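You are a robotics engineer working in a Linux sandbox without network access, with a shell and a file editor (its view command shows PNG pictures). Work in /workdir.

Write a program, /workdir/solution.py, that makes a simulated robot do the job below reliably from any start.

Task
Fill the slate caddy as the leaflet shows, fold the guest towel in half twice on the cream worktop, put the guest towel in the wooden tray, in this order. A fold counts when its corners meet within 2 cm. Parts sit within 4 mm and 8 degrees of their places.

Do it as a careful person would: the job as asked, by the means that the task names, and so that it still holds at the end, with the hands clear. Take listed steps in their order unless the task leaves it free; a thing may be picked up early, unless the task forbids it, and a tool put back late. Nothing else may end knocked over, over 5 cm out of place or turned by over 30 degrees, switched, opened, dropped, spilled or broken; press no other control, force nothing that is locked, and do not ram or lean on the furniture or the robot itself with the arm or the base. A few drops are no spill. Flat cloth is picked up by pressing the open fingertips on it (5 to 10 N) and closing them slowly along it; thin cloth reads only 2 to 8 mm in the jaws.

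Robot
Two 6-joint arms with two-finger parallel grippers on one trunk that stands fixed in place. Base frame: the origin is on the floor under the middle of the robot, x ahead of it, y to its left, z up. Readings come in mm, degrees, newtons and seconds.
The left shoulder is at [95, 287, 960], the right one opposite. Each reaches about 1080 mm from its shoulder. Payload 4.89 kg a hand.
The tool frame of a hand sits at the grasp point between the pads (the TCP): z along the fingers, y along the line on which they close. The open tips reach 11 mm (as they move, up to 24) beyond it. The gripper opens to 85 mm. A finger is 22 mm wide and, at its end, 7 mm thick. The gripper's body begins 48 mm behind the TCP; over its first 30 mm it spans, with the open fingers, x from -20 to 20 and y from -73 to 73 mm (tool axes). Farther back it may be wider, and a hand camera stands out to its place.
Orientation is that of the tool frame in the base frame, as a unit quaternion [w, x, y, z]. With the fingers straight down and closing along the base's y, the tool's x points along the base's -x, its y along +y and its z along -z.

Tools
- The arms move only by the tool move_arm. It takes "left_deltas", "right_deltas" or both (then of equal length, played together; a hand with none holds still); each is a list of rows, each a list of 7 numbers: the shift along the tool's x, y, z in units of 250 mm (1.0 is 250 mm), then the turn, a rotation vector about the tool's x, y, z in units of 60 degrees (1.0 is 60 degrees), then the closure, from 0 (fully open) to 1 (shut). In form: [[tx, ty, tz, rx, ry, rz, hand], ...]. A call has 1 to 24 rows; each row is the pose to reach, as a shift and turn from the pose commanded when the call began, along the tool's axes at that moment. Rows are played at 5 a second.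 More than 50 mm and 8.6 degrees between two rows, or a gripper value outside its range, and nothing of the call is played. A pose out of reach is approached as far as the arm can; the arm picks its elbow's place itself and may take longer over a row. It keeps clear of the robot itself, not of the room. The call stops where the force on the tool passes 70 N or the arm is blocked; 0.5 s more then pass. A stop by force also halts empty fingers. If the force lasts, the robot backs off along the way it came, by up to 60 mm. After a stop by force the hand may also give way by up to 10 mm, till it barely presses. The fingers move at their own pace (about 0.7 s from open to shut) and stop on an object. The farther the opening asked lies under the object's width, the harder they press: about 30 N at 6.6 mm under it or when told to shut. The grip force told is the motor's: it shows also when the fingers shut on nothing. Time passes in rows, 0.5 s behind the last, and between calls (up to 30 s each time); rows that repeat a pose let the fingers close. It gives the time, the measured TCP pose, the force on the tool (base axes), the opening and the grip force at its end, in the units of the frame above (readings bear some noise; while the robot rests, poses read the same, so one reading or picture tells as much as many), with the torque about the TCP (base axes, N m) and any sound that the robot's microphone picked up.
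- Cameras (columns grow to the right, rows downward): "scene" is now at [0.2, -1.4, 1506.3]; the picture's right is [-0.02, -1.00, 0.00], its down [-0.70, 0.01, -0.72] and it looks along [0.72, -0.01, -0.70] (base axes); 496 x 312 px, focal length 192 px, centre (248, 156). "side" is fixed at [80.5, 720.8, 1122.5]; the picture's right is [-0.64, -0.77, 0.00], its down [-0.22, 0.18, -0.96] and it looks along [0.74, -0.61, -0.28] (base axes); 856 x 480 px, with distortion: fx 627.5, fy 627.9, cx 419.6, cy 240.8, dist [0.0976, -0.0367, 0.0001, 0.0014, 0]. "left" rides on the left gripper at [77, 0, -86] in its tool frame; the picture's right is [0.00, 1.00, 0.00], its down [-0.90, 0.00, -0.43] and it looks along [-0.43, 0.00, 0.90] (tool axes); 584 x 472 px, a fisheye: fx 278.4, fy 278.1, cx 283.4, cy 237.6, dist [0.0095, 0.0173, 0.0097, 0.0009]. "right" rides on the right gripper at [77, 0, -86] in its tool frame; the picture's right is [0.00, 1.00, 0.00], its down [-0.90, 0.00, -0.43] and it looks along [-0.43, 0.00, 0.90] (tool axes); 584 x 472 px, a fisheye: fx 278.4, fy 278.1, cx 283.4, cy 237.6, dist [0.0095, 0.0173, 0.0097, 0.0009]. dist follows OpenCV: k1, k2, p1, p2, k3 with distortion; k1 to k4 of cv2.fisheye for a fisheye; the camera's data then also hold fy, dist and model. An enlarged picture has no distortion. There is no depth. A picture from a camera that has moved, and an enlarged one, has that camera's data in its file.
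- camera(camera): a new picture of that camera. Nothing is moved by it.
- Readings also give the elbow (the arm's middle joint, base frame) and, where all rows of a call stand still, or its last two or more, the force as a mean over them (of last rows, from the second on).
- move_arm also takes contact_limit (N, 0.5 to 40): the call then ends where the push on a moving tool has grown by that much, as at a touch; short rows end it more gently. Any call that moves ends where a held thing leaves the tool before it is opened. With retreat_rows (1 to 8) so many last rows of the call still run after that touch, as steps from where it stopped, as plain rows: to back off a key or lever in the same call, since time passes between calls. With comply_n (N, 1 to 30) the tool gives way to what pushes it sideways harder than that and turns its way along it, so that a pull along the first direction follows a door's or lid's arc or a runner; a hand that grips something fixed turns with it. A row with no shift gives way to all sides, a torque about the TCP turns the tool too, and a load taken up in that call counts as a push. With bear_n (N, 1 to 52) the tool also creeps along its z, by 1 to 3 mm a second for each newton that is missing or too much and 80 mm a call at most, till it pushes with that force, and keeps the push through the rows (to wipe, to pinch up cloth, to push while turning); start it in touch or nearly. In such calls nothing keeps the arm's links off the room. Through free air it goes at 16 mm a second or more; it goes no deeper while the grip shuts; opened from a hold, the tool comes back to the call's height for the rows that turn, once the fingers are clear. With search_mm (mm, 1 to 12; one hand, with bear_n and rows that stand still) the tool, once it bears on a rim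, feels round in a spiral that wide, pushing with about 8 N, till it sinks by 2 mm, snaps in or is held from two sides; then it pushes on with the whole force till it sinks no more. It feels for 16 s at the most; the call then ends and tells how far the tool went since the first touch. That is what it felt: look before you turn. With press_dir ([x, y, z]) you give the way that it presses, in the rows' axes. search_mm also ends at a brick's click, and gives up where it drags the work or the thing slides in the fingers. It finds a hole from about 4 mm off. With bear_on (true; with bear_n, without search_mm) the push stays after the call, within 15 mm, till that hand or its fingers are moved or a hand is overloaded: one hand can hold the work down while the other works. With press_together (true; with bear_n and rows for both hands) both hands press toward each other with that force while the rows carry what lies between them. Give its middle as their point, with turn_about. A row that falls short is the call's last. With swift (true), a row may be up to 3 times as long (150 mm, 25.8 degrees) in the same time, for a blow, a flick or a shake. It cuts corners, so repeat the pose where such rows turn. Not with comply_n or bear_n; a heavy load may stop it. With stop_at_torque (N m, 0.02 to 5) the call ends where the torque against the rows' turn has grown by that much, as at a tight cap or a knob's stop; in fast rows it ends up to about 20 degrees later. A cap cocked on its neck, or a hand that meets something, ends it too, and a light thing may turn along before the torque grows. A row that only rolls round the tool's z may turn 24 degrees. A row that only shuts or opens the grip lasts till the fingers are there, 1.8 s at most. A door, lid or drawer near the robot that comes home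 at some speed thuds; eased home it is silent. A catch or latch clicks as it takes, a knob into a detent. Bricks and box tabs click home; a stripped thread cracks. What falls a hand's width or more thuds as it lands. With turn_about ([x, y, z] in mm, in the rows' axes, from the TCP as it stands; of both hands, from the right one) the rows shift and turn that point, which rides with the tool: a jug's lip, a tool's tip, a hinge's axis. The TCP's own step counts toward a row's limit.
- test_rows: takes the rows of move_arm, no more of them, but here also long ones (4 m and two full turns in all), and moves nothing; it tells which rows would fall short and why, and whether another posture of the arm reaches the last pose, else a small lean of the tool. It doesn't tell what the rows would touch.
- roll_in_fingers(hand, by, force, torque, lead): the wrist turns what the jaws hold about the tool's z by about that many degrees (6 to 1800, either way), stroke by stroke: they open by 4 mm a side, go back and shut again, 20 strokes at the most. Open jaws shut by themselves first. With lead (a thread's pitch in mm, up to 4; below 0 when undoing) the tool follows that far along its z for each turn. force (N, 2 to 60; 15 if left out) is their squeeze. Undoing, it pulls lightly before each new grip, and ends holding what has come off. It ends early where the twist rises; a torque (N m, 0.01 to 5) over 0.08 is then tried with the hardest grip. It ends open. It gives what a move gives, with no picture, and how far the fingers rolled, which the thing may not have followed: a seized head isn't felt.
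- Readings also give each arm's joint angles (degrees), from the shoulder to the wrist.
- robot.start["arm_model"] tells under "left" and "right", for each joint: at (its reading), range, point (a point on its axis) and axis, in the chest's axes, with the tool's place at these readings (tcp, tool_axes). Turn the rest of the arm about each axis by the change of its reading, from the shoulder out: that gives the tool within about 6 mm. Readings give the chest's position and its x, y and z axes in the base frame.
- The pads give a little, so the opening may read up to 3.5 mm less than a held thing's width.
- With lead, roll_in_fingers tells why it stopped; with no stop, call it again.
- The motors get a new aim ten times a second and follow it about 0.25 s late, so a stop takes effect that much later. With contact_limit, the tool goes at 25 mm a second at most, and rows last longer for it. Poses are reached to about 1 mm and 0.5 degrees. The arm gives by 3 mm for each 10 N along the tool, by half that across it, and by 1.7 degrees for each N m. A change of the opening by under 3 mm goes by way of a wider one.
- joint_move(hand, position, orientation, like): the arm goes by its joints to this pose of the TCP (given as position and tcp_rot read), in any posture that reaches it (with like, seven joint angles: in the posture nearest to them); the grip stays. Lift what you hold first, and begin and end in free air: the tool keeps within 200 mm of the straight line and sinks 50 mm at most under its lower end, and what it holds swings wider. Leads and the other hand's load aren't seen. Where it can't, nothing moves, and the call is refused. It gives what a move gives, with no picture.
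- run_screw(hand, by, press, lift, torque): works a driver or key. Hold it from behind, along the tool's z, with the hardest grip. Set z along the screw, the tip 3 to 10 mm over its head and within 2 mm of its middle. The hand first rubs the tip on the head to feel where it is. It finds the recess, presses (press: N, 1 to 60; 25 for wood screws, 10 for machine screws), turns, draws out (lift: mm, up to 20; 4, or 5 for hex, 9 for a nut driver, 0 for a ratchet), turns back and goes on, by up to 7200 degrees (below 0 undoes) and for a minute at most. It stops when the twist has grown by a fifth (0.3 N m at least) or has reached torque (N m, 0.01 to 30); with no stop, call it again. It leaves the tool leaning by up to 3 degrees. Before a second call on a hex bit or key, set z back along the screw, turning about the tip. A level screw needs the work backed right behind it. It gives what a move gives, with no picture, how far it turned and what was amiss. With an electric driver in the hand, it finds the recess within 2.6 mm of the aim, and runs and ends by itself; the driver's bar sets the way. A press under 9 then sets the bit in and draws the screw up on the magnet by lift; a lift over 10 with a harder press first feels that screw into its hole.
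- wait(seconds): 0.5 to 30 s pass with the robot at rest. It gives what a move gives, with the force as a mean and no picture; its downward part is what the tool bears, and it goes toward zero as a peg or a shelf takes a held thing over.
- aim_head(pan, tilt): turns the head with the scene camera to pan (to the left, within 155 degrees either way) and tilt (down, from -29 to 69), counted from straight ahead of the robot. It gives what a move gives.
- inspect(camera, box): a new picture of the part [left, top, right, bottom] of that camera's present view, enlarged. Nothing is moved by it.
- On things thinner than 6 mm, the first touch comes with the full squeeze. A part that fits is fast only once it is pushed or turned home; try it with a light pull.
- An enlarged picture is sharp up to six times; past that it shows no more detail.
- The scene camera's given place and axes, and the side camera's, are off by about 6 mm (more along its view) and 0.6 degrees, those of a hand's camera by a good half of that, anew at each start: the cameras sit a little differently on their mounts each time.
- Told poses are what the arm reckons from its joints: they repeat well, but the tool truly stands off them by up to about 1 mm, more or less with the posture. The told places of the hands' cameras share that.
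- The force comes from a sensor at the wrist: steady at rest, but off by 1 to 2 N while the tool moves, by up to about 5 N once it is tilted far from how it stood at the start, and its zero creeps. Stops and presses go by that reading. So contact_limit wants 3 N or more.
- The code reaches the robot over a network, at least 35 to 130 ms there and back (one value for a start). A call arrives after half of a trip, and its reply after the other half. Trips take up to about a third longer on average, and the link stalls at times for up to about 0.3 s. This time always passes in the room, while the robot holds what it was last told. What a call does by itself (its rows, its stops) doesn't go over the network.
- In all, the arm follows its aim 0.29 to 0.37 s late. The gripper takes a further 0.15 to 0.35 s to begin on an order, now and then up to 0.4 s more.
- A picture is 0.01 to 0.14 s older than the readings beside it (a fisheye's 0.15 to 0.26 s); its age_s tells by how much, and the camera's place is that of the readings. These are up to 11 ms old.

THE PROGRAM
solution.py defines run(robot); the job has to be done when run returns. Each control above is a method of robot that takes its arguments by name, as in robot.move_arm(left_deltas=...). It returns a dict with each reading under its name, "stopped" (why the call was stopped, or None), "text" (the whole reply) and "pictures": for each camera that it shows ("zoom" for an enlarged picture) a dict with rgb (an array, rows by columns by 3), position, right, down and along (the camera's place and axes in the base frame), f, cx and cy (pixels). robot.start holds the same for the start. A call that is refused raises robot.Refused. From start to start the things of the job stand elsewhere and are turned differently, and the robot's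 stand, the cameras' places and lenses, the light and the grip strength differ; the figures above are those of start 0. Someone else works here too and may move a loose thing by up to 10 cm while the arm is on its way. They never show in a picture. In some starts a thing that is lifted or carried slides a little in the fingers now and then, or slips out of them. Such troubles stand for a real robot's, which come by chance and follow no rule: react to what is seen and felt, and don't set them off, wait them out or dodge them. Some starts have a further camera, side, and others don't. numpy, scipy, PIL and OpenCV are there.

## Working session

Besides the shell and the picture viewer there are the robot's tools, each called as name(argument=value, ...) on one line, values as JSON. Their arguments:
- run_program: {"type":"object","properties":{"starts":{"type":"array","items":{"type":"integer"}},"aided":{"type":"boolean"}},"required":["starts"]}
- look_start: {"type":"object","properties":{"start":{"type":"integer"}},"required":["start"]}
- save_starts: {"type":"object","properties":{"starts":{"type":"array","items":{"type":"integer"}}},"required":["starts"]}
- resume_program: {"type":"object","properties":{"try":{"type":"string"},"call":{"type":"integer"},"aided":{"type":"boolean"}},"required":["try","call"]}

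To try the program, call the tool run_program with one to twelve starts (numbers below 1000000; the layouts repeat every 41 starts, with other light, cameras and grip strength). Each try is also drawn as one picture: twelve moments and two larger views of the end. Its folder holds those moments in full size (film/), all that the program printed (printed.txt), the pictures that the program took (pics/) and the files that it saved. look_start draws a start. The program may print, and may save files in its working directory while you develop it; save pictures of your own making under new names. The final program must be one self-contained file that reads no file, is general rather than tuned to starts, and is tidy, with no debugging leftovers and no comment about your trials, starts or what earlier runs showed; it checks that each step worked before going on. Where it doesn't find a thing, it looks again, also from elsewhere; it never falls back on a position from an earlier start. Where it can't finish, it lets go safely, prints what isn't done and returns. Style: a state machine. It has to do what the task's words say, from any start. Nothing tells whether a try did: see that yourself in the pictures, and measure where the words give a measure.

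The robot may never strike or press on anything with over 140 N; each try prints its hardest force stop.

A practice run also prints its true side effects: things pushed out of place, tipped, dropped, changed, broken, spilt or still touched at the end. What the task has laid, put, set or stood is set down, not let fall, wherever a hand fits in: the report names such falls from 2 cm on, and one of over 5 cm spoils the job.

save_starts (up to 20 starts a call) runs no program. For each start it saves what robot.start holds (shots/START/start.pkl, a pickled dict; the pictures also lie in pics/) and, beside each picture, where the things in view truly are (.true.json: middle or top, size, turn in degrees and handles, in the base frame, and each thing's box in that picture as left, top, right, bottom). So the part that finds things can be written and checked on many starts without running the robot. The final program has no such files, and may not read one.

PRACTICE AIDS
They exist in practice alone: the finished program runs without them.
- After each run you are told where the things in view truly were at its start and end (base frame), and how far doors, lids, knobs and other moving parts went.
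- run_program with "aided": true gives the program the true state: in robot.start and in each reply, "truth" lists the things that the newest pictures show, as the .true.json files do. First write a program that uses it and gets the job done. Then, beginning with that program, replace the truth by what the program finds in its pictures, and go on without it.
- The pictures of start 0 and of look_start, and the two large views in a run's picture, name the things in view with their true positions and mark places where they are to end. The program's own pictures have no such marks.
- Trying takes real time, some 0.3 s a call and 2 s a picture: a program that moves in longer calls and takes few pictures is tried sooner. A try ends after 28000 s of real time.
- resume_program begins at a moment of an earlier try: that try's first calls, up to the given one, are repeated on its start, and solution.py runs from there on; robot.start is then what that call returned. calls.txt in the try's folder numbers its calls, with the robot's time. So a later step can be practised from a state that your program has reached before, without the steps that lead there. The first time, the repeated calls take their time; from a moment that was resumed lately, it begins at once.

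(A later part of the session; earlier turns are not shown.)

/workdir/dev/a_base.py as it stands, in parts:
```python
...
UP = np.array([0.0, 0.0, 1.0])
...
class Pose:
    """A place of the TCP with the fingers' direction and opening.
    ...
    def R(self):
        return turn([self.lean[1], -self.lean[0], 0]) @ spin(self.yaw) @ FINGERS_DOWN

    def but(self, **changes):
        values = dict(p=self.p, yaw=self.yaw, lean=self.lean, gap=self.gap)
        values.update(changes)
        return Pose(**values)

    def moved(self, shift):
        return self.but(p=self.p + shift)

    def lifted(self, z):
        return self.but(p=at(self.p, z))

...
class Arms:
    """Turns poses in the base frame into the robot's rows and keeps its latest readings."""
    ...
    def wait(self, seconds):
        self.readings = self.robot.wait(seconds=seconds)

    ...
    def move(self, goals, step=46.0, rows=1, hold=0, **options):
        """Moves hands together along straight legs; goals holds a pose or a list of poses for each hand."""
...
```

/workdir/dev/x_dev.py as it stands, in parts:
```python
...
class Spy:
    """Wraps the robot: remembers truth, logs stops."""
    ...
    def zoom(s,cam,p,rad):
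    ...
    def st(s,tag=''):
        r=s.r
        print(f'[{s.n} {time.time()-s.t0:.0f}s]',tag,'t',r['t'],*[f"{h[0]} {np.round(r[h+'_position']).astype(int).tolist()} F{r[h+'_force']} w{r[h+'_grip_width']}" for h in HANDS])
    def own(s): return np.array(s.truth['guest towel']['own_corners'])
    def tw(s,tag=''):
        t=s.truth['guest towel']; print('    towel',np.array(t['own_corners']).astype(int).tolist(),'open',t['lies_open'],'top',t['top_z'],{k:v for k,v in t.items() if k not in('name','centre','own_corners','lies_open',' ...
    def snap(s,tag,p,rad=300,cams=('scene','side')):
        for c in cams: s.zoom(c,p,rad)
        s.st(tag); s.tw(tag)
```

```bash
cd /workdir && cat dev/mont.py dev/mm.sh dev/x_fold.py dev/summ.py; ls runs/011_start16 runs/011_start16/pics | head -80; cat runs/011_start16/log.txt; nproc; free -g
```

```text
import sys,glob,os
from PIL import Image,ImageDraw
# usage: mont.py dir pattern cols width [first last]
d,pat,cols,w=sys.argv[1],sys.argv[2],int(sys.argv[3]),int(sys.argv[4])
if d=='last': d=sorted(glob.glob('/workdir/runs/*'),key=os.path.getmtime)[-1]
elif not os.path.isdir(d): d=glob.glob(f'/workdir/runs/{d}*')[0]
fs=sorted(sum([glob.glob(d+'/'+p) for p in pat.split(',')],[]))
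if len(sys.argv)>5: fs=fs[int(sys.argv[5]):int(sys.argv[6])]
ims=[Image.open(f).convert('RGB') for f in fs]
ims=[m.resize((w,int(m.height*w/m.width)),Image.LANCZOS) for m in ims]
rows=[ims[i:i+cols] for i in range(0,len(ims),cols)]
H=[max(m.height for m in r) for r in rows]
W=Image.new('RGB',(w*cols,sum(H)));D=ImageDraw.Draw(W);k=0
for i,r in enumerate(rows):
    for j,m in enumerate(r):
        W.paste(m,(j*w,sum(H[:i])));D.text((j*w+3,sum(H[:i])+2),os.path.basename(fs[k])[:-4],fill=(255,0,0));k+=1
W.save('/workdir/out/m.png');print(d,len(fs),W.size)
#!/bin/bash
# mm.sh runprefix pattern cols width [first last] : stacked montage of all runs with that prefix
p=$1; shift; i=0; rm -f /workdir/out/part_*.png
for d in /workdir/runs/${p}*; do python3 /workdir/dev/mont.py $d "$@" >/dev/null && cp /workdir/out/m.png /workdir/out/part_$(printf %02d $i).png && echo -n "$(basename $d) "; i=$((i+1)); done
python3 -c "
from PIL import Image; import glob
I=[Image.open(f) for f in sorted(glob.glob('/workdir/out/part_*.png'))]
W=Image.new('RGB',(max(m.width for m in I),sum(m.height+4 for m in I)),(255,255,0));y=0
for m in I: W.paste(m,(0,y));y+=m.height+4
W.save('/workdir/out/m.png');print(W.size)"
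def pinch2(A,S,spots,gap=30,press=7,z0=780,rows=4):
    tops={h:P.but(gap=gap).lifted(830) for h,P in spots.items()}
    A.move({h:[t,t.lifted(z0)] for h,t in tops.items()})
    for h in tops:
        A.move({h:tops[h].lifted(750)},contact_limit=4)
        A.move({h:A.aim[h].but(gap=0)},rows=rows,bear_n=press); S.st('pinch')
        A.move({h:tops[h].lifted(A.aim[h].p[2]+8).but(gap=0)})
    S.st('up'); S.tw()
import json,glob,pickle,numpy as np
def truth(s):
    T={}
    for f in glob.glob(f'/workdir/shots/{s}/pics/*.true.json'):
        for t in json.load(open(f))['things']: T[t['name']]=t
    return T
STD=['slate caddy','mini shampoo','mini conditioner','mini lotion','mini shower gel','guest soap','dental kit','guest towel','cream worktop','towel tray']
if __name__=='__main__':
  for s in range(60):
    T=truth(s); d=pickle.load(open(f'/workdir/shots/{s}/start.pkl','rb'))
    w=T.get('cream worktop'); tr=T.get('towel tray'); c=T['slate caddy']; tw=T['guest towel']
    print(s,'top',w and w['top'],'tray',tr and tr['top'][:2],'caddy',c['centre'][:2],c['yaw'],c['size'],'towel',tw['centre'][:2],[ (k,T[k].get('centre',T[k].get('top')),T[k]['size']) for k in T if k not in STD],[k for k in STD if k not in T], d['head pan, tilt'], d['left_position'], d['right_position'])
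runs/011_start16:
calls.txt
film
film.png
log.txt
pics
printed.txt
scan.pkl
solution.py

runs/011_start16/pics:
000_left.json
000_left.png
000_right.json
000_right.png
000_scene.json
000_scene.png
000_side.json
000_side.png
002_scene.json
002_scene.png
015_scene.json
015_scene.png
016_zoom.json
016_zoom.png
017_left.json
017_left.png
018_zoom.json
018_zoom.png
021_zoom.json
021_zoom.png
022_left.json
022_left.png
023_zoom.json
023_zoom.png
027_zoom.json
027_zoom.png
028_left.json
028_left.png
029_zoom.json
029_zoom.png
033_zoom.json
033_zoom.png
034_left.json
034_left.png
035_zoom.json
035_zoom.png
038_zoom.json
038_zoom.png
039_left.json
039_left.png
040_zoom.json
040_zoom.png
041_scene.json
041_scene.png
045_zoom.json
045_zoom.png
046_left.json
046_left.png
047_zoom.json
047_zoom.png
050_zoom.json
050_zoom.png
053_zoom.json
053_zoom.png
063_zoom.json
063_zoom.png
064_right.json
064_right.png
065_zoom.json
065_zoom.png
068_zoom.json
068_zoom.png
069_right.json
069_right.png
070_zoom.json
070_zoom.png
074_zoom.json
074_zoom.png
075_right.json
[5 22s] pinch t 11.2 l [500, 450, 1100] F[0.3, 0.3, 0.2] w85.1 r [719, -46, 768] F[0.4, -1.7, 7.7] w3.6
[6 25s] up t 12.1 l [500, 450, 1100] F[0.5, 0.0, 0.8] w85.1 r [717, -46, 794] F[0.2, 0.0, 0.2] w3.2
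True
[15 68s] scan -80 t 25.3 l [576, 180, 1075] F[0.8, -1.7, 2.7] w85.1 r [667, -11, 1267] F[0.3, 0.3, -1.0] w2.3
    towel [[631, -7, 770], [688, 59, 1045], [666, 5, 1244], [700, -20, 861]] open 0.09 top 1266.0 
[20 82s] scan -40 t 29.2 l [576, 180, 1075] F[0.2, -2.3, 2.5] w85.1 r [667, -11, 1267] F[0.3, 0.3, -0.7] w2.3
    towel [[639, -9, 772], [670, 63, 1046], [658, 0, 1244], [710, -5, 862]] open 0.09 top 1267.0 
[25 97s] scan 0 t 33.0 l [576, 180, 1075] F[0.2, -2.0, 2.9] w85.1 r [667, -10, 1267] F[0.2, 0.7, -0.3] w2.3
    towel [[643, -25, 772], [636, 57, 1047], [654, -10, 1243], [704, 20, 863]] open 0.09 top 1268.0 
[30 112s] scan 40 t 36.8 l [576, 180, 1075] F[-0.1, -1.9, 2.8] w85.1 r [667, -10, 1267] F[0.0, 0.6, -0.5] w2.3
    towel [[656, -39, 773], [603, 32, 1048], [658, -19, 1243], [680, 35, 862]] open 0.09 top 1268.0 
[35 127s] scan 80 t 40.5 l [576, 180, 1075] F[-0.1, -2.1, 2.8] w85.1 r [667, -10, 1267] F[-0.1, 0.4, -0.9] w2.3
    towel [[679, -46, 772], [582, 6, 1048], [666, -24, 1243], [650, 32, 861]] open 0.09 top 1267.0 
[41 150s] turned t 46.6 l [576, 180, 1075] F[-0.3, -2.6, 2.6] w85.1 r [667, -10, 1267] F[0.5, 0.5, -0.7] w2.3
    towel [[650, -32, 771], [623, 62, 1048], [656, -16, 1242], [693, 31, 861]] open 0.09 top 1267.0 
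[44 162s] airgrasp t 50.2 l [621, 65, 1062] F[-0.3, -1.6, 2.8] w2.3 r [667, -10, 1267] F[0.1, 0.6, -0.7] w2.3
    towel [[653, -35, 771], [626, 57, 1048], [656, -16, 1242], [689, 28, 861]] open 0.09 top 1267.0 
[46 176s] hanging flat t 53.1 l [664, 145, 1190] F[0.1, -0.2, 0.5] w2.3 r [666, -46, 1188] F[-0.1, 0.2, -0.2] w2.3
    towel [[628, 174, 760], [664, 154, 1176], [653, -52, 1164], [752, -18, 785]] open 0.12 top 1187.0 
True
[56 223s] scan -60 t 65.6 l [665, 110, 1270] F[0.1, 0.2, -0.2] w2.3 r [577, -81, 1072] F[0.8, 1.9, -1.0] w85.1
    towel [[632, 155, 843], [674, 116, 1256], [592, 31, 1037], [636, 69, 763]] open 0.14 top 1256.0 
[61 238s] scan -30 t 69.4 l [665, 110, 1270] F[-0.4, 0.2, -0.3] w2.3 r [577, -81, 1072] F[1.1, 1.9, -1.0] w85.1
    towel [[623, 134, 843], [670, 119, 1256], [659, 9, 1036], [657, 67, 763]] open 0.14 top 1256.0 
[66 257s] scan 0 t 73.2 l [665, 110, 1270] F[0.0, 0.6, -0.7] w2.3 r [577, -81, 1072] F[1.0, 1.5, -1.5] w85.1
    towel [[615, 105, 843], [665, 120, 1256], [682, 0, 1036], [695, 61, 764]] open 0.14 top 1256.0 
[71 275s] scan 30 t 77.0 l [665, 110, 1270] F[0.9, 0.8, -0.1] w2.3 r [577, -81, 1072] F[1.0, 1.7, -1.3] w85.1
    towel [[622, 76, 844], [661, 119, 1256], [740, 32, 1036], [713, 83, 763]] open 0.14 top 1256.0 
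[76 293s] scan 60 t 80.8 l [665, 110, 1270] F[0.3, 0.9, -0.7] w2.3 r [577, -81, 1072] F[1.1, 1.8, -1.5] w85.1
    towel [[645, 58, 844], [657, 115, 1256], [771, 87, 1036], [720, 115, 763]] open 0.14 top 1256.0 
[82 325s] turned t 87.0 l [665, 110, 1270] F[0.1, 0.5, -0.1] w2.3 r [577, -81, 1072] F[1.2, 1.8, -1.6] w85.1
    towel [[619, 141, 844], [672, 118, 1256], [634, 12, 1034], [658, 61, 762]] open 0.13 top 1256.0 
[85 340s] airgrasp t 90.8 l [665, 110, 1270] F[-0.2, 1.0, -0.4] w2.3 r [633, 8, 1044] F[1.2, 1.4, -1.4] w2.9
    towel [[633, 147, 842], [672, 118, 1256], [638, 21, 1034], [645, 83, 762]] open 0.12 top 1256.0 
[90 370s] stretched 260 2.0 t 99.0 l [665, 179, 1191] F[-0.6, -1.9, 0.0] w2.3 r [667, -80, 1187] F[0.4, 2.1, -0.3] w2.9
[91 371s] hanging flat t 99.0 l [665, 179, 1191] F[-0.6, -1.9, 0.0] w2.3 r [667, -80, 1187] F[0.4, 2.1, -0.3] w2.9
    towel [[648, 200, 760], [665, 190, 1177], [666, -86, 1170], [679, -72, 755]] open 0.05 top 1177.0 
[95 395s] half t 106.0 l [865, 177, 986] F[-0.9, 0.4, 0.2] w2.3 r [866, -77, 980] F[0.1, 0.5, -0.1] w2.9
    towel [[623, 195, 743], [865, 188, 972], [866, -83, 964], [628, -79, 743]] open 0.6 top 972.0 
[98 413s] down t 110.0 l [646, 186, 784] F[0.4, -0.2, 0.8] w2.3 r [645, -70, 780] F[1.5, 0.4, 1.8] w2.9
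    towel [[621, 196, 743], [646, 196, 770], [645, -75, 764], [624, -80, 743]] open 0.52 top 770.0 
[101 422s] released t 115.0 l [555, 358, 950] F[0.2, -0.1, 0.4] w85.1 r [556, -242, 947] F[0.2, -0.1, 0.0] w85.1
    towel [[621, 196, 743], [630, 198, 750], [629, -75, 752], [625, -79, 743]] open 0.52 top 761.0 
2
               total        used        free      shared  buff/cache   available
Mem:               3           0           3           0           0           3
Swap:              0           0           0
```

View /workdir/start0/pics/000_scene.png

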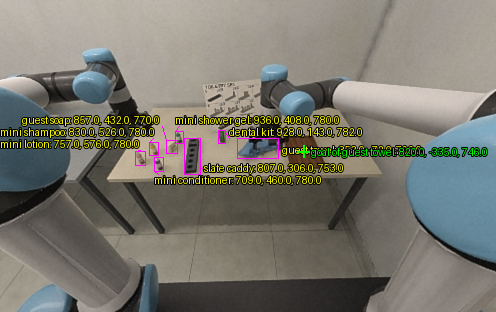

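```bash
cd /workdir && python3 dev/mont.py 011_start16 'pics/*zoom.png' 6 330
```

```text
/workdir/runs/011_start16 31 (1980, 1857)
```

View /workdir/out/m.png

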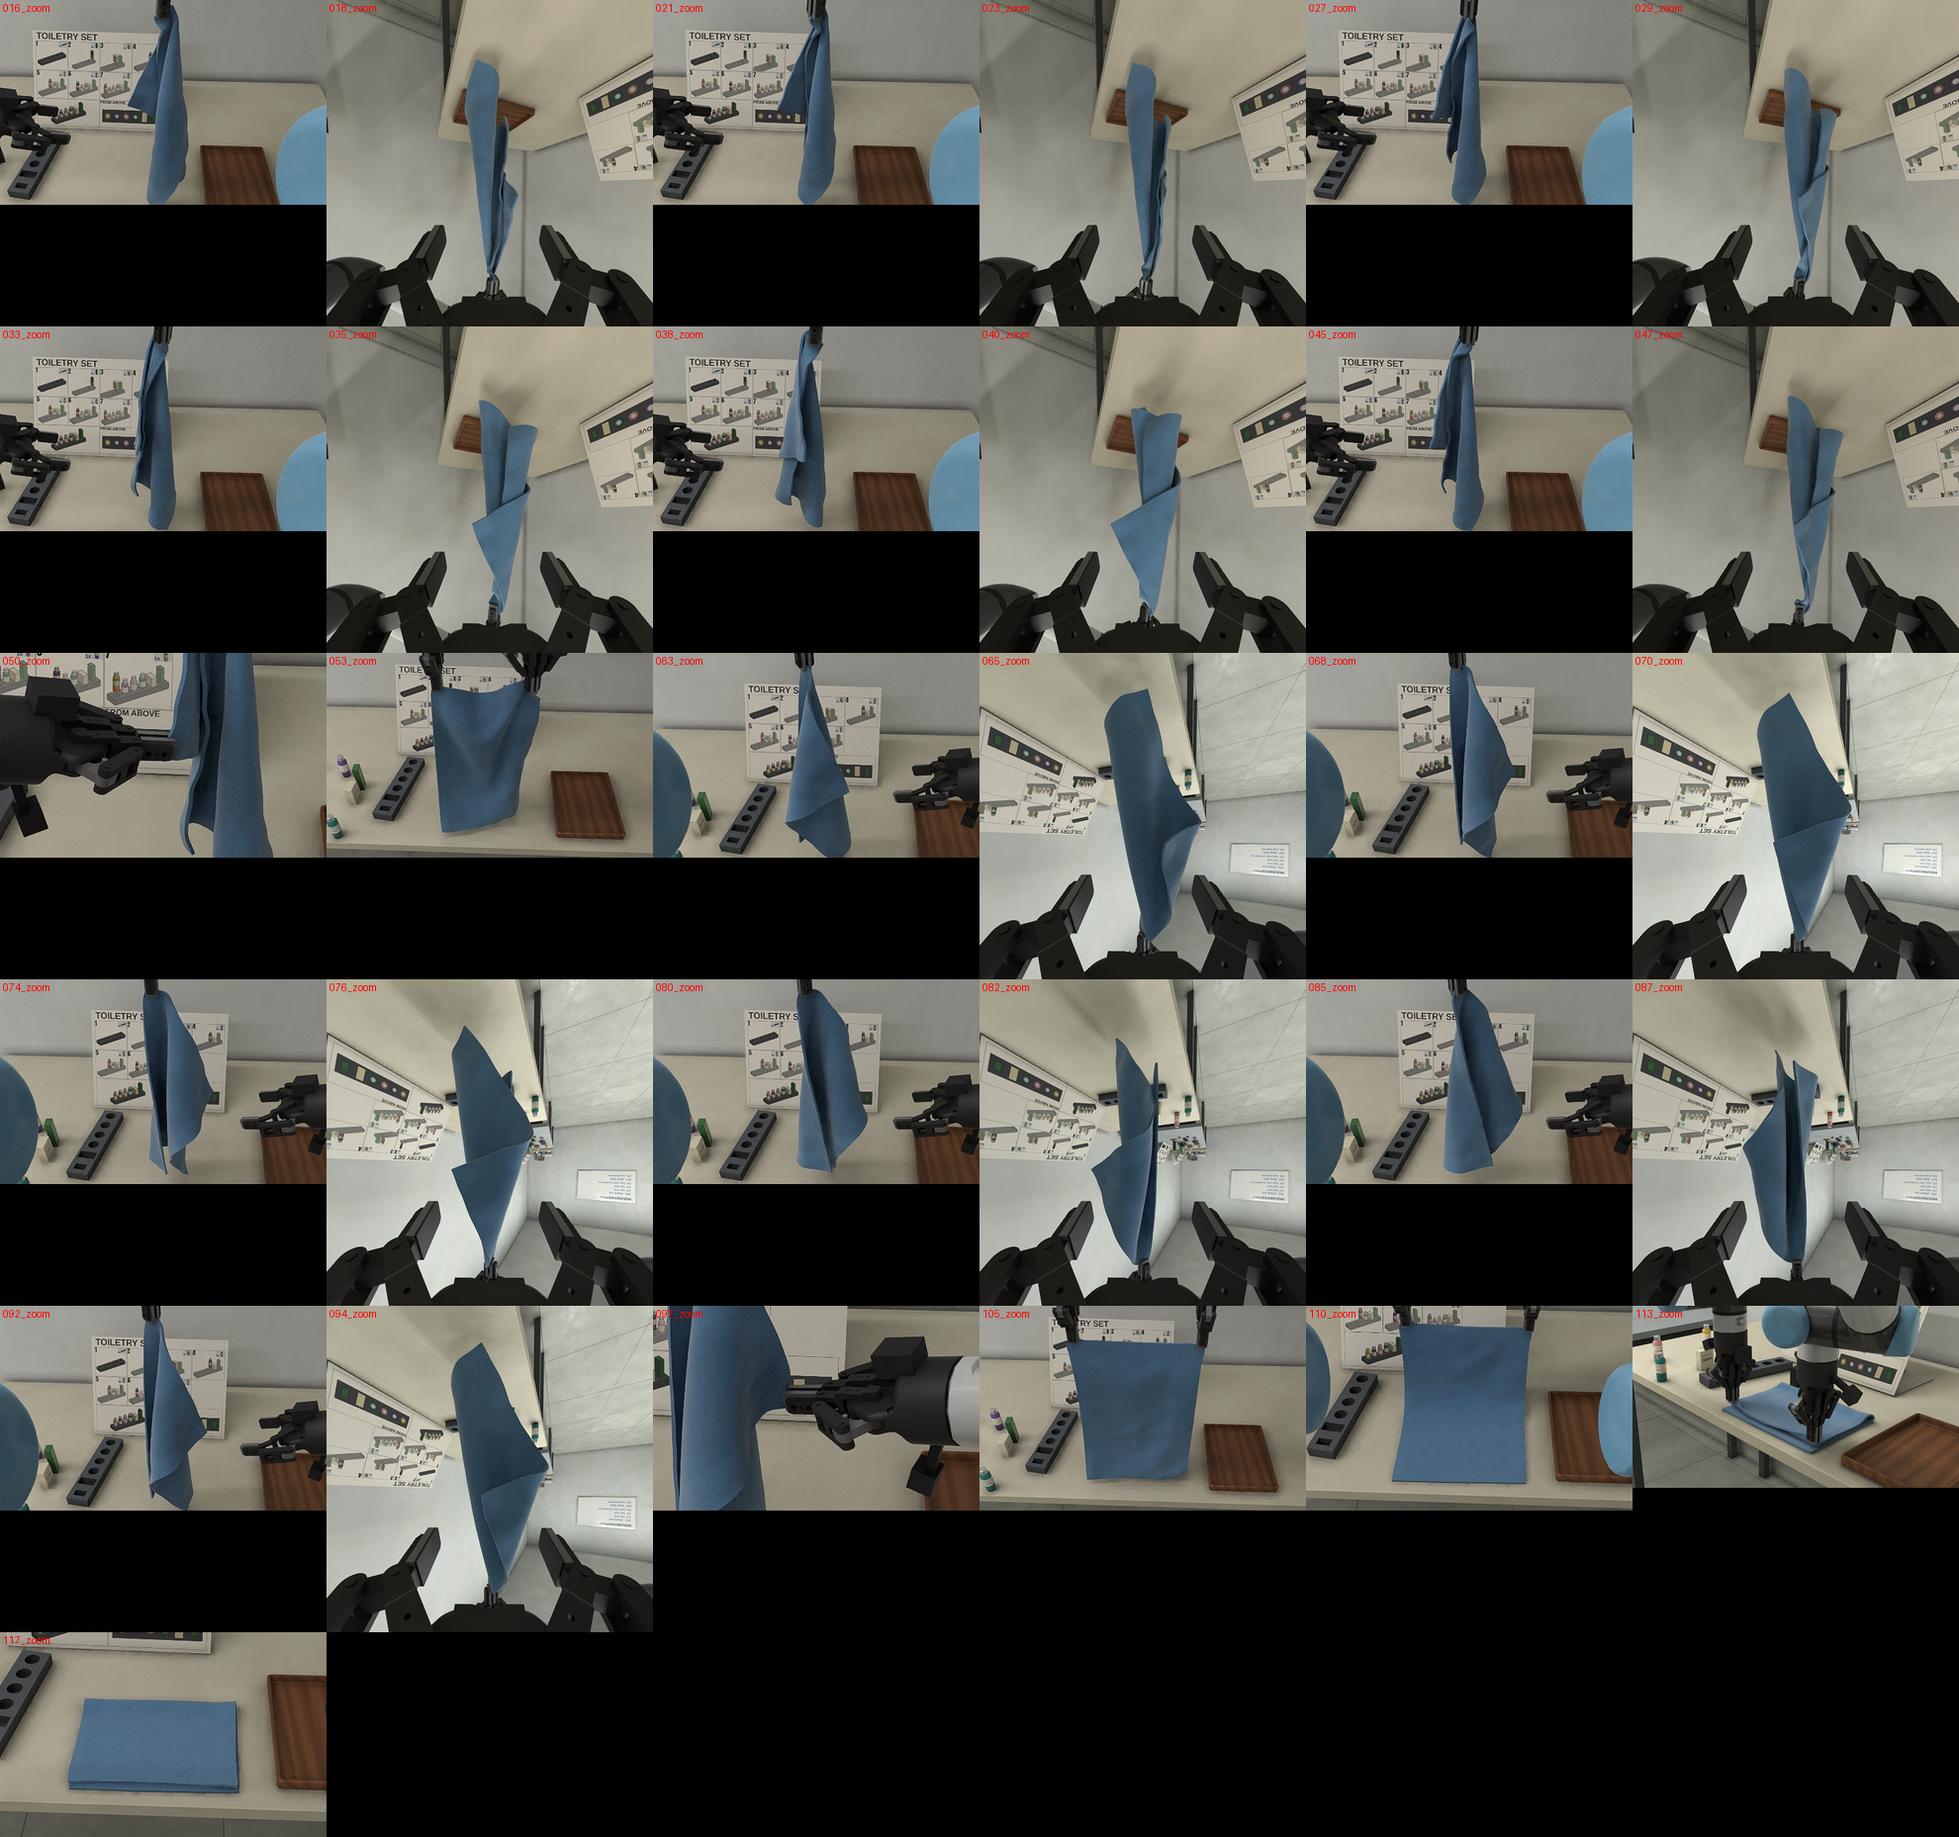

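```bash
cd /workdir && cat > dev/e8.py <<'EOF'
def attempt(A,S,hand,P,press,rows,tag,lift=50):
    top=P.lifted(830)
    A.move({hand:[top,top.lifted(785)]})
    A.move({hand:top.lifted(745)},contact_limit=4); S.st(tag+' touch')
    opt={}
    if np.linalg.norm(P.lean)>1: opt['press_dir']=(A.aim[hand].R.T@-UP).tolist()
    A.move({hand:A.aim[hand].but(gap=0)},rows=rows,bear_n=press,**opt); S.st(tag+' pinch')
    z=A.aim[hand].p[2]
    A.move({hand:top.lifted(z+lift).but(gap=0)},step=20); S.snap(tag+' up',top.lifted(780).p,110,('side',))
    A.move({hand:top.lifted(z+8).but(gap=0)},step=20)
    A.move({hand:top.lifted(z+8).but(gap=50)})
    A.move({hand:top}); S.snap(tag+' back',top.lifted(780).p,110,('side',))
def run(robot):
    S=Spy(robot); A=Arms(S)
    A.move({'right':Pose([560,-300,950],0)})
    S.camera(camera='scene'); C=S.own(); S.tw()
    x=C[0][0]+100; y=C[0][1]
    A.move({'left':Pose([x,y+60,900],0)})
    attempt(A,S,'left',Pose([x,y-8,0],0,(0,-25),gap=40),7,5,'tilt25')
    C=S.own(); y=C[0][1]
    attempt(A,S,'left',Pose([x,y-18,0],0,gap=50),12,5,'vert')
    C=S.own(); y=C[0][1]
    attempt(A,S,'left',Pose([x,y-14,0],-90,gap=50),10,5,'along')
EOF
cat dev/a_base.py dev/x_dev.py dev/e8.py > solution.py
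```

```text
(no output)
```

resume_program(try="011_start16", call=101, aided=true)

```text
start 16: the program ran to its end; ended at 162 s after 31 calls; force stops 0; side effects: none; picture: runs/012_start16/film.png
truly, at the start (base frame, mm): slate caddy middle [816.0, 335.0, 753.0], turned 81.0 degrees; mini shampoo middle [894.0, 641.0, 780.0], turned 41.0 degrees; mini conditioner middle [876.0, 531.0, 780.0], turned 113.0 degrees; mini lotion middle [700.0, 623.0, 780.0], turned -11.0 degrees; mini shower gel middle [620.0, 466.0, 780.0], turned -97.0 degrees; guest soap middle [764.0, 466.0, 770.0], turned 0.0 degrees; dental kit middle [820.0, 461.0, 782.0], turned -173.0 degrees; guest towel middle [773.0, 53.0, 762.0], its own corners [[802.0, 131.0, 743.0], [725.0, 24.0, 743.0], [711.0, -58.0, 746.0], [847.0, 100.0, 744.0]], 26% lying open; cream worktop top [955.0, 100.0, 740.0], turned -90.0 degrees; towel tray top [770.0, -235.0, 746.0], turned -90.0 degrees
truly, at the end (base frame, mm): slate caddy middle [816.0, 335.0, 753.0], turned 81.0 degrees; mini shampoo middle [894.0, 641.0, 780.0], turned 41.0 degrees; mini conditioner middle [876.0, 531.0, 780.0], turned 113.0 degrees; mini lotion middle [700.0, 623.0, 780.0], turned -11.0 degrees; mini shower gel middle [620.0, 466.0, 780.0], turned -97.0 degrees; guest soap middle [764.0, 466.0, 770.0], turned 0.0 degrees; dental kit middle [820.0, 461.0, 782.0], turned -173.0 degrees; guest towel middle [723.0, 111.0, 747.0], its own corners [[623.0, 244.0, 743.0], [638.0, 250.0, 751.0], [625.0, -17.0, 751.0], [620.0, -26.0, 743.0]], 51% lying open; cream worktop top [955.0, 100.0, 740.0], turned -90.0 degrees; towel tray top [770.0, -235.0, 746.0], turned -90.0 degrees; wooden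 tray middle [770.0, -235.0, 751.0], turned -90.0 degrees; leaflet middle [1084.0, 176.0, 873.0], turned -91.0 degrees
```

```bash
cd /workdir; cat runs/012_start16/log.txt; python3 dev/mont.py 012_start16 'pics/*zoom.png' 3 560 -6 999
```

```text
    towel [[621, 196, 743], [630, 198, 750], [629, -75, 752], [625, -79, 743]] open 0.52 top 761.0 
[5 14s] tilt25 touch t 121.2 l [722, 187, 776] F[-0.1, -0.3, 3.0] w39.6 r [560, -300, 950] F[0.1, -0.1, -0.2] w85.1
[6 49s] tilt25 pinch t 129.1 l [722, 188, 769] F[-1.5, -0.1, 6.6] w0.0 r [560, -300, 950] F[0.0, 0.2, -0.1] w85.1
[9 57s] tilt25 up t 130.4 l [720, 187, 816] F[-0.1, 0.2, 0.7] w0.0 r [560, -300, 950] F[0.4, 0.3, -0.2] w85.1
    towel [[624, 195, 743], [632, 197, 750], [629, -75, 752], [625, -79, 743]] open 0.51 top 761.0 
[13 71s] tilt25 back t 134.4 l [720, 187, 828] F[-0.4, 0.6, 1.0] w40.3 r [560, -300, 950] F[0.3, -0.2, 0.1] w85.1
    towel [[622, 211, 743], [631, 214, 750], [629, -61, 751], [624, -66, 743]] open 0.52 top 763.0 
[15 78s] vert touch t 137.8 l [720, 193, 768] F[-0.9, 1.1, 2.9] w50.4 r [560, -300, 950] F[0.3, -0.3, -0.2] w85.1
[16 103s] vert pinch t 141.6 l [722, 191, 770] F[0.1, -2.2, 13.7] w7.2 r [560, -300, 950] F[0.2, 0.0, -0.5] w85.1
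[18 113s] vert up t 142.9 l [720, 194, 815] F[0.3, 0.5, -0.1] w5.9 r [560, -300, 950] F[0.1, -0.4, -0.4] w85.1
    towel [[643, 223, 795], [643, 223, 800], [626, -29, 751], [620, -35, 743]] open 0.47 top 810.0 
[22 142s] vert back t 148.4 l [720, 194, 824] F[0.1, 0.6, -0.3] w50.0 r [560, -300, 950] F[0.2, -0.2, 0.1] w85.1
    towel [[630, 237, 743], [633, 242, 749], [626, -29, 751], [620, -36, 743]] open 0.51 top 763.0 
[24 155s] along touch t 153.2 l [720, 224, 770] F[-0.8, 0.3, 1.8] w50.0 r [560, -300, 950] F[0.6, 0.3, 0.2] w85.1
[25 178s] along pinch t 156.7 l [720, 224, 771] F[-0.2, 1.0, 11.2] w7.6 r [560, -300, 950] F[0.2, 0.4, -0.1] w85.1
[27 188s] along up t 158.0 l [720, 223, 816] F[0.1, 0.5, -0.1] w7.6 r [560, -300, 950] F[0.2, 0.1, 0.0] w85.1
    towel [[658, 246, 743], [674, 248, 746], [625, -16, 751], [620, -25, 743]] open 0.46 top 810.0 
[31 206s] along back t 162.0 l [720, 223, 826] F[0.4, 1.0, 0.2] w50.4 r [560, -300, 950] F[0.8, 0.4, -0.3] w85.1
    towel [[623, 244, 743], [638, 250, 751], [625, -17, 751], [620, -26, 743]] open 0.51 top 762.0 
/workdir/runs/012_start16 6 (1680, 626)
```

View /workdir/out/m.png

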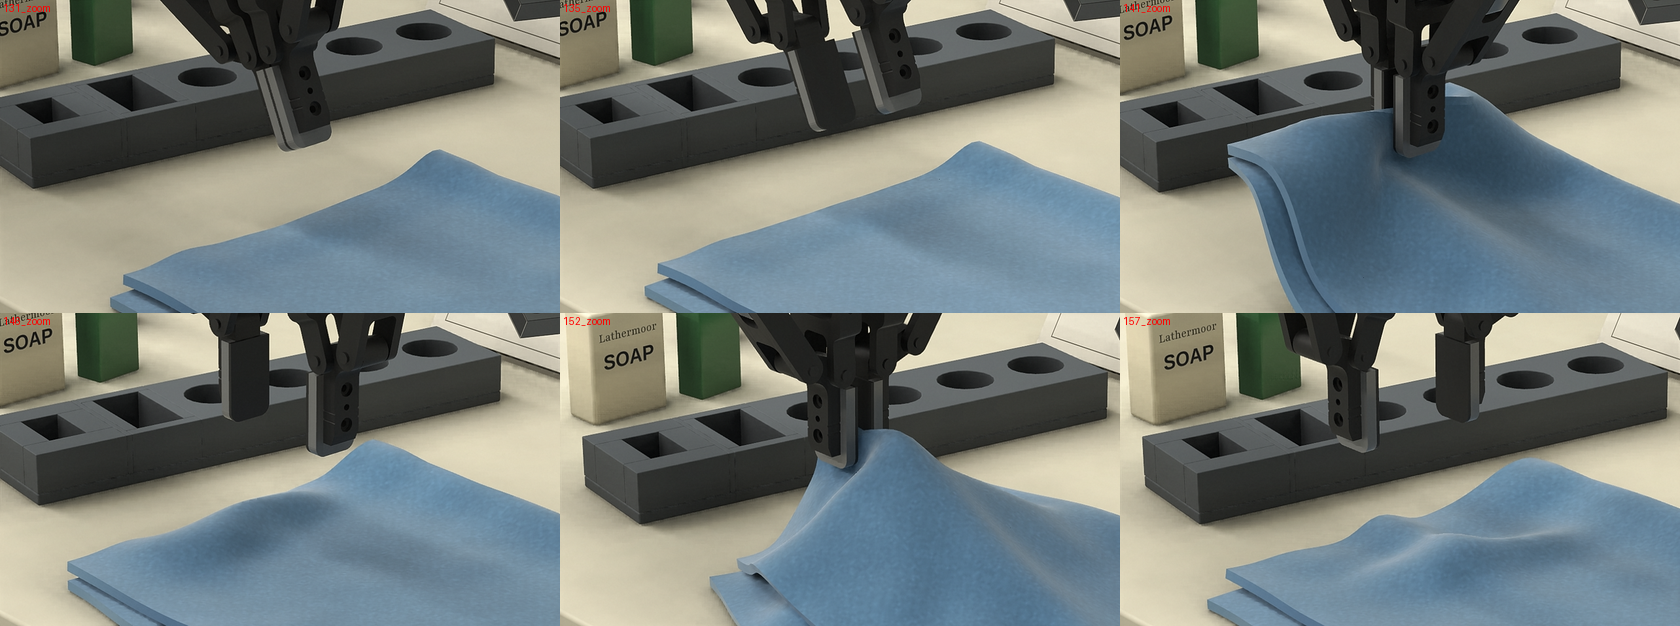

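```bash
cd /workdir
cat > dev/e9.py <<'EOF'
def epinch(A,S,hand,P,press,rows,tag,z0=785):
    top=P.lifted(830)
    A.move({hand:[top,top.lifted(z0)]})
    A.move({hand:top.lifted(745)},contact_limit=4); S.st(tag+' touch')
    opt={}
    if np.linalg.norm(P.lean)>1: opt['press_dir']=(A.aim[hand].R.T@-UP).tolist()
    A.move({hand:A.aim[hand].but(gap=0)},rows=rows,bear_n=press,**opt); S.st(tag+' pinch')
    return top.but(gap=0,p=A.aim[hand].p)
def run(robot):
    S=Spy(robot); A=Arms(S)
    A.move({'left':Pose([500,450,1000],0)})
    S.camera(camera='scene'); C=S.own(); S.tw()
    x=C[0][0]+95; y=C[0][1]
    P=epinch(A,S,'right',Pose([x,y-15,0],0,(0,-3),gap=44),10,5,'edge')
    mid=[x,y-120,780]
    S.snap('pinched',mid,220,('side',)); C=S.own(); yr=C[3][1]; y0=P.p[1]
    ye=yr+40; r=(y0-ye)/2
    arc=[P.but(p=[x,ye+r+r*np.cos(a),775+80*np.sin(a)+20*a/np.pi],lean=(0,0)) for a in np.radians([20,45,70,90])]
    A.move({'right':arc},step=20); S.snap('top',mid,220,('side',))
    arc=[P.but(p=[x,ye+r+r*np.cos(a),775+80*np.sin(a)+20*a/np.pi],lean=(0,0)) for a in np.radians([110,135,160,180])]
    A.move({'right':arc},step=20); S.snap('down',mid,220,('side','scene'))
    A.move({'right':A.aim['right'].but(gap=40)}); S.snap('open',mid,220,('side','scene'))
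    P=A.aim['right']
    A.move({'right':[P.moved([0,-20,10]),P.moved([0,-35,50]),Pose([560,-300,950],0)]},step=25); S.snap('away',mid,220,('side','scene'))
EOF
cat dev/a_base.py dev/x_dev.py dev/e9.py > solution.py
```

```text
(no output)
```

resume_program(try="011_start16", call=101, aided=true)

```text
start 16: the program ran to its end; ended at 136 s after 19 calls; force stops 0; side effects: none; picture: runs/013_start16/film.png
truly, at the start (base frame, mm): slate caddy middle [816.0, 335.0, 753.0], turned 81.0 degrees; mini shampoo middle [894.0, 641.0, 780.0], turned 41.0 degrees; mini conditioner middle [876.0, 531.0, 780.0], turned 113.0 degrees; mini lotion middle [700.0, 623.0, 780.0], turned -11.0 degrees; mini shower gel middle [620.0, 466.0, 780.0], turned -97.0 degrees; guest soap middle [764.0, 466.0, 770.0], turned 0.0 degrees; dental kit middle [820.0, 461.0, 782.0], turned -173.0 degrees; guest towel middle [773.0, 53.0, 762.0], its own corners [[802.0, 131.0, 743.0], [725.0, 24.0, 743.0], [711.0, -58.0, 746.0], [847.0, 100.0, 744.0]], 26% lying open; cream worktop top [955.0, 100.0, 740.0], turned -90.0 degrees; towel tray top [770.0, -235.0, 746.0], turned -90.0 degrees
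truly, at the end (base frame, mm): slate caddy middle [816.0, 335.0, 753.0], turned 81.0 degrees; mini shampoo middle [894.0, 641.0, 780.0], turned 41.0 degrees; mini conditioner middle [876.0, 531.0, 780.0], turned 113.0 degrees; mini lotion middle [700.0, 623.0, 780.0], turned -11.0 degrees; mini shower gel middle [620.0, 466.0, 780.0], turned -97.0 degrees; guest soap middle [764.0, 466.0, 770.0], turned 0.0 degrees; dental kit middle [820.0, 461.0, 782.0], turned -173.0 degrees; guest towel middle [721.0, 3.0, 754.0], its own corners [[634.0, -61.0, 760.0], [638.0, -82.0, 750.0], [625.0, -57.0, 749.0], [621.0, -61.0, 743.0]], 28% lying open; cream worktop top [955.0, 100.0, 740.0], turned -90.0 degrees; towel tray top [770.0, -235.0, 746.0], turned -90.0 degrees; wooden tray middle [770.0, -235.0, 751.0], turned -90.0 degrees
```

```bash
cd /workdir; cat runs/013_start16/log.txt; python3 dev/mont.py 013_start16 'pics/*zoom.png' 3 560 -8 999
```

```text
    towel [[621, 196, 743], [630, 198, 750], [629, -75, 752], [625, -79, 743]] open 0.52 top 761.0 
[4 12s] edge touch t 121.4 l [500, 450, 1000] F[0.3, 1.0, 0.4] w85.1 r [716, 181, 767] F[-0.2, -0.5, 2.7] w43.9
[5 33s] edge pinch t 124.9 l [500, 450, 1000] F[0.2, 0.8, 0.6] w85.1 r [716, 181, 769] F[0.5, -0.9, 10.9] w5.9
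[7 37s] pinched t 124.9 l [500, 450, 1000] F[0.2, 0.8, 0.6] w85.1 r [716, 181, 769] F[0.5, -0.9, 10.9] w5.9
    towel [[645, 214, 743], [652, 216, 747], [625, -57, 752], [621, -61, 743]] open 0.49 top 767.0 
[9 53s] top t 127.5 l [500, 450, 1000] F[0.1, 0.3, 0.3] w85.1 r [716, 80, 860] F[0.2, 0.0, -0.4] w5.2
    towel [[670, 132, 828], [656, 116, 839], [625, -57, 751], [621, -61, 743]] open 0.34 top 857.0 
[13 70s] down t 130.1 l [500, 450, 1000] F[0.3, 0.5, 0.6] w85.1 r [716, -21, 791] F[1.1, 0.0, 1.8] w5.2
    towel [[649, 18, 780], [646, 2, 792], [625, -57, 750], [621, -61, 743]] open 0.26 top 799.0 
[16 80s] open t 131.8 l [500, 450, 1000] F[0.7, 0.7, 0.3] w85.1 r [716, -21, 790] F[0.2, 0.2, 0.5] w40.0
    towel [[636, -58, 774], [639, -73, 780], [625, -57, 749], [621, -61, 743]] open 0.27 top 808.0 
[19 92s] away t 135.8 l [500, 450, 1000] F[-0.1, 0.6, 0.6] w85.1 r [561, -299, 946] F[0.6, 0.1, -0.2] w85.1
    towel [[634, -61, 760], [638, -82, 750], [625, -57, 749], [621, -61, 743]] open 0.28 top 788.0 
/workdir/runs/013_start16 8 (1680, 1017)
```

View /workdir/out/m.png

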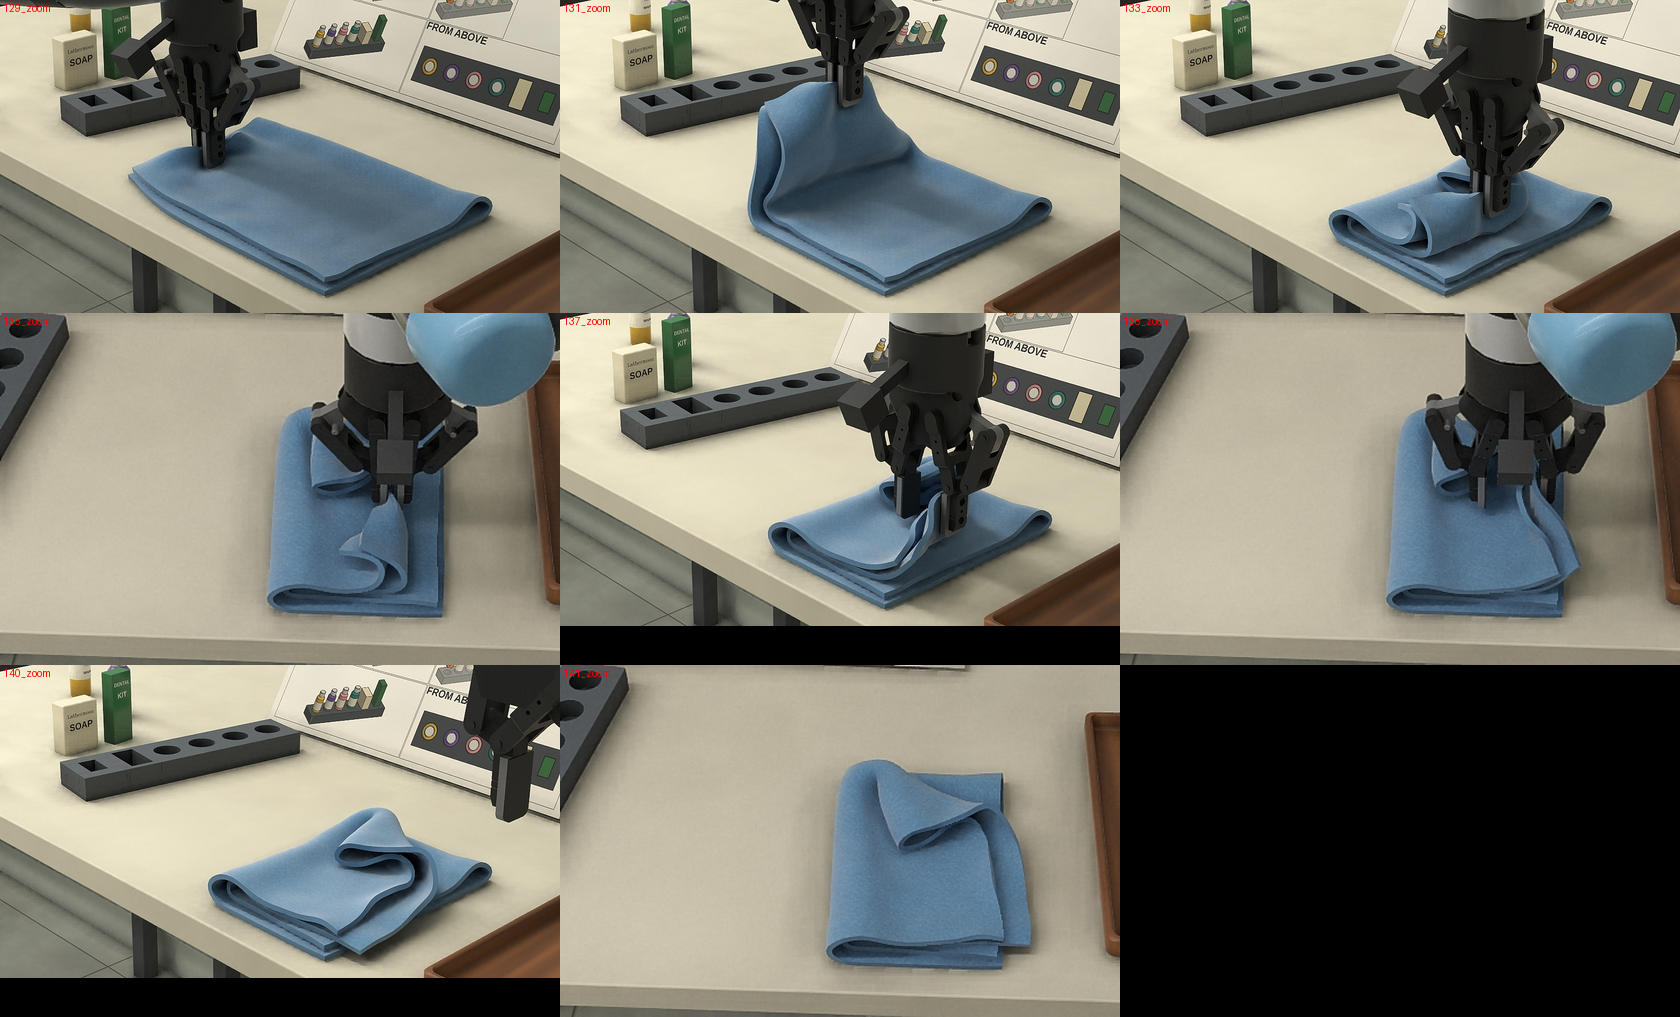

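```bash
cd /workdir
cat >> dev/x_fold.py <<'EOF'
def epinch(A,S,hand,P,press,rows,tag,z0=785):
    top=P.lifted(max(830,z0+20))
    A.move({hand:[top,top.lifted(z0)]})
    A.move({hand:top.lifted(745)},contact_limit=4); S.st(tag+' touch')
    opt={}
    if np.linalg.norm(P.lean)>1: opt['press_dir']=(A.aim[hand].R.T@-UP).tolist()
    A.move({hand:A.aim[hand].but(gap=0)},rows=rows,bear_n=press,**opt); S.st(tag+' pinch')
    return top.but(gap=0,p=A.aim[hand].p)
EOF
cat > dev/e10.py <<'EOF'
def run(robot):
    S=Spy(robot); A=Arms(S)
    A.move({'left':Pose([500,450,1000],0)})
    S.camera(camera='scene'); C=S.own(); S.tw()
    x=C[0][0]+100; y=C[:,1].mean()
    P=epinch(A,S,'right',Pose([x,y,0],0,gap=64),11,6,'ridge')
    mid=[x,y,800]
    S.snap('pinched',mid,220,('side',))
    A.move({'right':P.lifted(905)},step=20); A.wait(0.5); S.snap('top',mid,220,('side','scene'))
    def q(dy,z,l): return P.but(p=[x,y+dy,z],lean=(0,-l))
    A.move({'right':q(-50,900,0)},step=20)
    A.move({'right':[q(-30,880,0),q(10,850,10),q(50,815,20)]},step=15); S.snap('half',mid,220,('side','scene'))
    A.move({'right':[q(80,785,35)]},step=15); S.snap('down',mid,220,('side','scene'))
    A.move({'right':A.aim['right'].but(gap=35)}); S.snap('open',mid,220,('scene',))
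    P=A.aim['right']
    A.move({'right':[P.moved([0,35,15]),P.moved([0,45,70]),Pose([560,-300,950],0)]},step=25); S.snap('away',mid,220,('side','scene'))
EOF
cat dev/a_base.py dev/x_dev.py dev/x_fold.py dev/e10.py > solution.py
cat > dev/last.sh <<'EOF'
#!/bin/bash
# last.sh n cols width : log and last n zooms of newest run
d=$(ls -dt /workdir/runs/* | head -1); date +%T; cat $d/log.txt; python3 /workdir/dev/mont.py $d 'pics/*zoom.png' ${2:-3} ${3:-500} -$1 999
EOF
chmod +x dev/last.sh
```

```text
(no output)
```

resume_program(try="011_start16", call=101, aided=true)

```text
start 16: the program ran to its end; ended at 138 s after 25 calls; force stops 0; side effects: none; picture: runs/014_start16/film.png
truly, at the start (base frame, mm): slate caddy middle [816.0, 335.0, 753.0], turned 81.0 degrees; mini shampoo middle [894.0, 641.0, 780.0], turned 41.0 degrees; mini conditioner middle [876.0, 531.0, 780.0], turned 113.0 degrees; mini lotion middle [700.0, 623.0, 780.0], turned -11.0 degrees; mini shower gel middle [620.0, 466.0, 780.0], turned -97.0 degrees; guest soap middle [764.0, 466.0, 770.0], turned 0.0 degrees; dental kit middle [820.0, 461.0, 782.0], turned -173.0 degrees; guest towel middle [773.0, 53.0, 762.0], its own corners [[802.0, 131.0, 743.0], [725.0, 24.0, 743.0], [711.0, -58.0, 746.0], [847.0, 100.0, 744.0]], 26% lying open; cream worktop top [955.0, 100.0, 740.0], turned -90.0 degrees; towel tray top [770.0, -235.0, 746.0], turned -90.0 degrees
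truly, at the end (base frame, mm): slate caddy middle [816.0, 335.0, 753.0], turned 81.0 degrees; mini shampoo middle [894.0, 641.0, 780.0], turned 41.0 degrees; mini conditioner middle [876.0, 531.0, 780.0], turned 113.0 degrees; mini lotion middle [700.0, 623.0, 780.0], turned -11.0 degrees; mini shower gel middle [620.0, 466.0, 780.0], turned -97.0 degrees; guest soap middle [764.0, 466.0, 770.0], turned 0.0 degrees; dental kit middle [820.0, 461.0, 782.0], turned -173.0 degrees; guest towel middle [727.0, 79.0, 757.0], its own corners [[648.0, 47.0, 743.0], [670.0, 54.0, 743.0], [631.0, 10.0, 768.0], [649.0, 26.0, 742.0]], 25% lying open; cream worktop top [955.0, 100.0, 740.0], turned -90.0 degrees; towel tray top [770.0, -235.0, 746.0], turned -90.0 degrees; wooden tray middle [770.0, -235.0, 751.0], turned -90.0 degrees; leaflet middle [1084.0, 176.0, 873.0], turned -91.0 degrees
```

```bash
cd /workdir && dev/last.sh 10 4 440
```

```text
18:29:06
    towel [[621, 196, 743], [630, 198, 750], [629, -75, 752], [625, -79, 743]] open 0.52 top 761.0 
[4 12s] ridge touch t 120.7 l [500, 450, 1000] F[0.3, 0.9, 0.7] w85.1 r [721, 60, 765] F[0.2, -0.5, 2.2] w64.4
[5 40s] ridge pinch t 124.9 l [500, 450, 1000] F[0.1, 1.0, 0.4] w85.1 r [722, 61, 771] F[-1.0, 0.3, 13.1] w10.8
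[7 44s] pinched t 124.9 l [500, 450, 1000] F[0.1, 1.0, 0.4] w85.1 r [722, 61, 771] F[-1.0, 0.3, 13.1] w10.8
    towel [[627, 178, 743], [637, 179, 750], [637, -50, 752], [631, -58, 743]] open 0.43 top 783.0 
[12 69s] top t 128.1 l [500, 450, 1000] F[0.0, 0.2, 0.4] w85.1 r [721, 60, 898] F[-0.2, 0.0, -0.9] w8.8
    towel [[648, 84, 743], [661, 82, 748], [639, 27, 769], [651, 46, 743]] open 0.12 top 900.0 
[16 97s] half t 132.3 l [500, 450, 1000] F[0.4, 0.7, 0.7] w85.1 r [720, 109, 809] F[0.8, -0.6, 1.1] w8.8
    towel [[650, 49, 743], [670, 55, 743], [633, 7, 760], [650, 28, 742]] open 0.21 top 810.0 
[19 108s] down t 133.7 l [500, 450, 1000] F[0.3, 0.6, 0.4] w85.1 r [720, 118, 798] F[0.7, -1.0, 1.6] w8.8
    towel [[650, 48, 743], [671, 55, 743], [633, 9, 764], [650, 28, 742]] open 0.23 top 799.0 
[21 116s] open t 135.3 l [500, 450, 1000] F[0.3, 1.1, 0.6] w85.1 r [720, 118, 798] F[0.7, -0.9, 1.6] w34.7
    towel [[650, 48, 743], [671, 55, 743], [633, 9, 764], [650, 28, 742]] open 0.24 top 792.0 
[25 130s] away t 138.1 l [500, 450, 1000] F[-0.2, 0.6, 0.4] w85.1 r [703, 80, 825] F[0.9, -0.7, 1.1] w85.1
    towel [[648, 47, 743], [670, 54, 743], [631, 10, 768], [649, 26, 742]] open 0.25 top 780.0 
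/workdir/runs/014_start16 10 (1760, 828)
```

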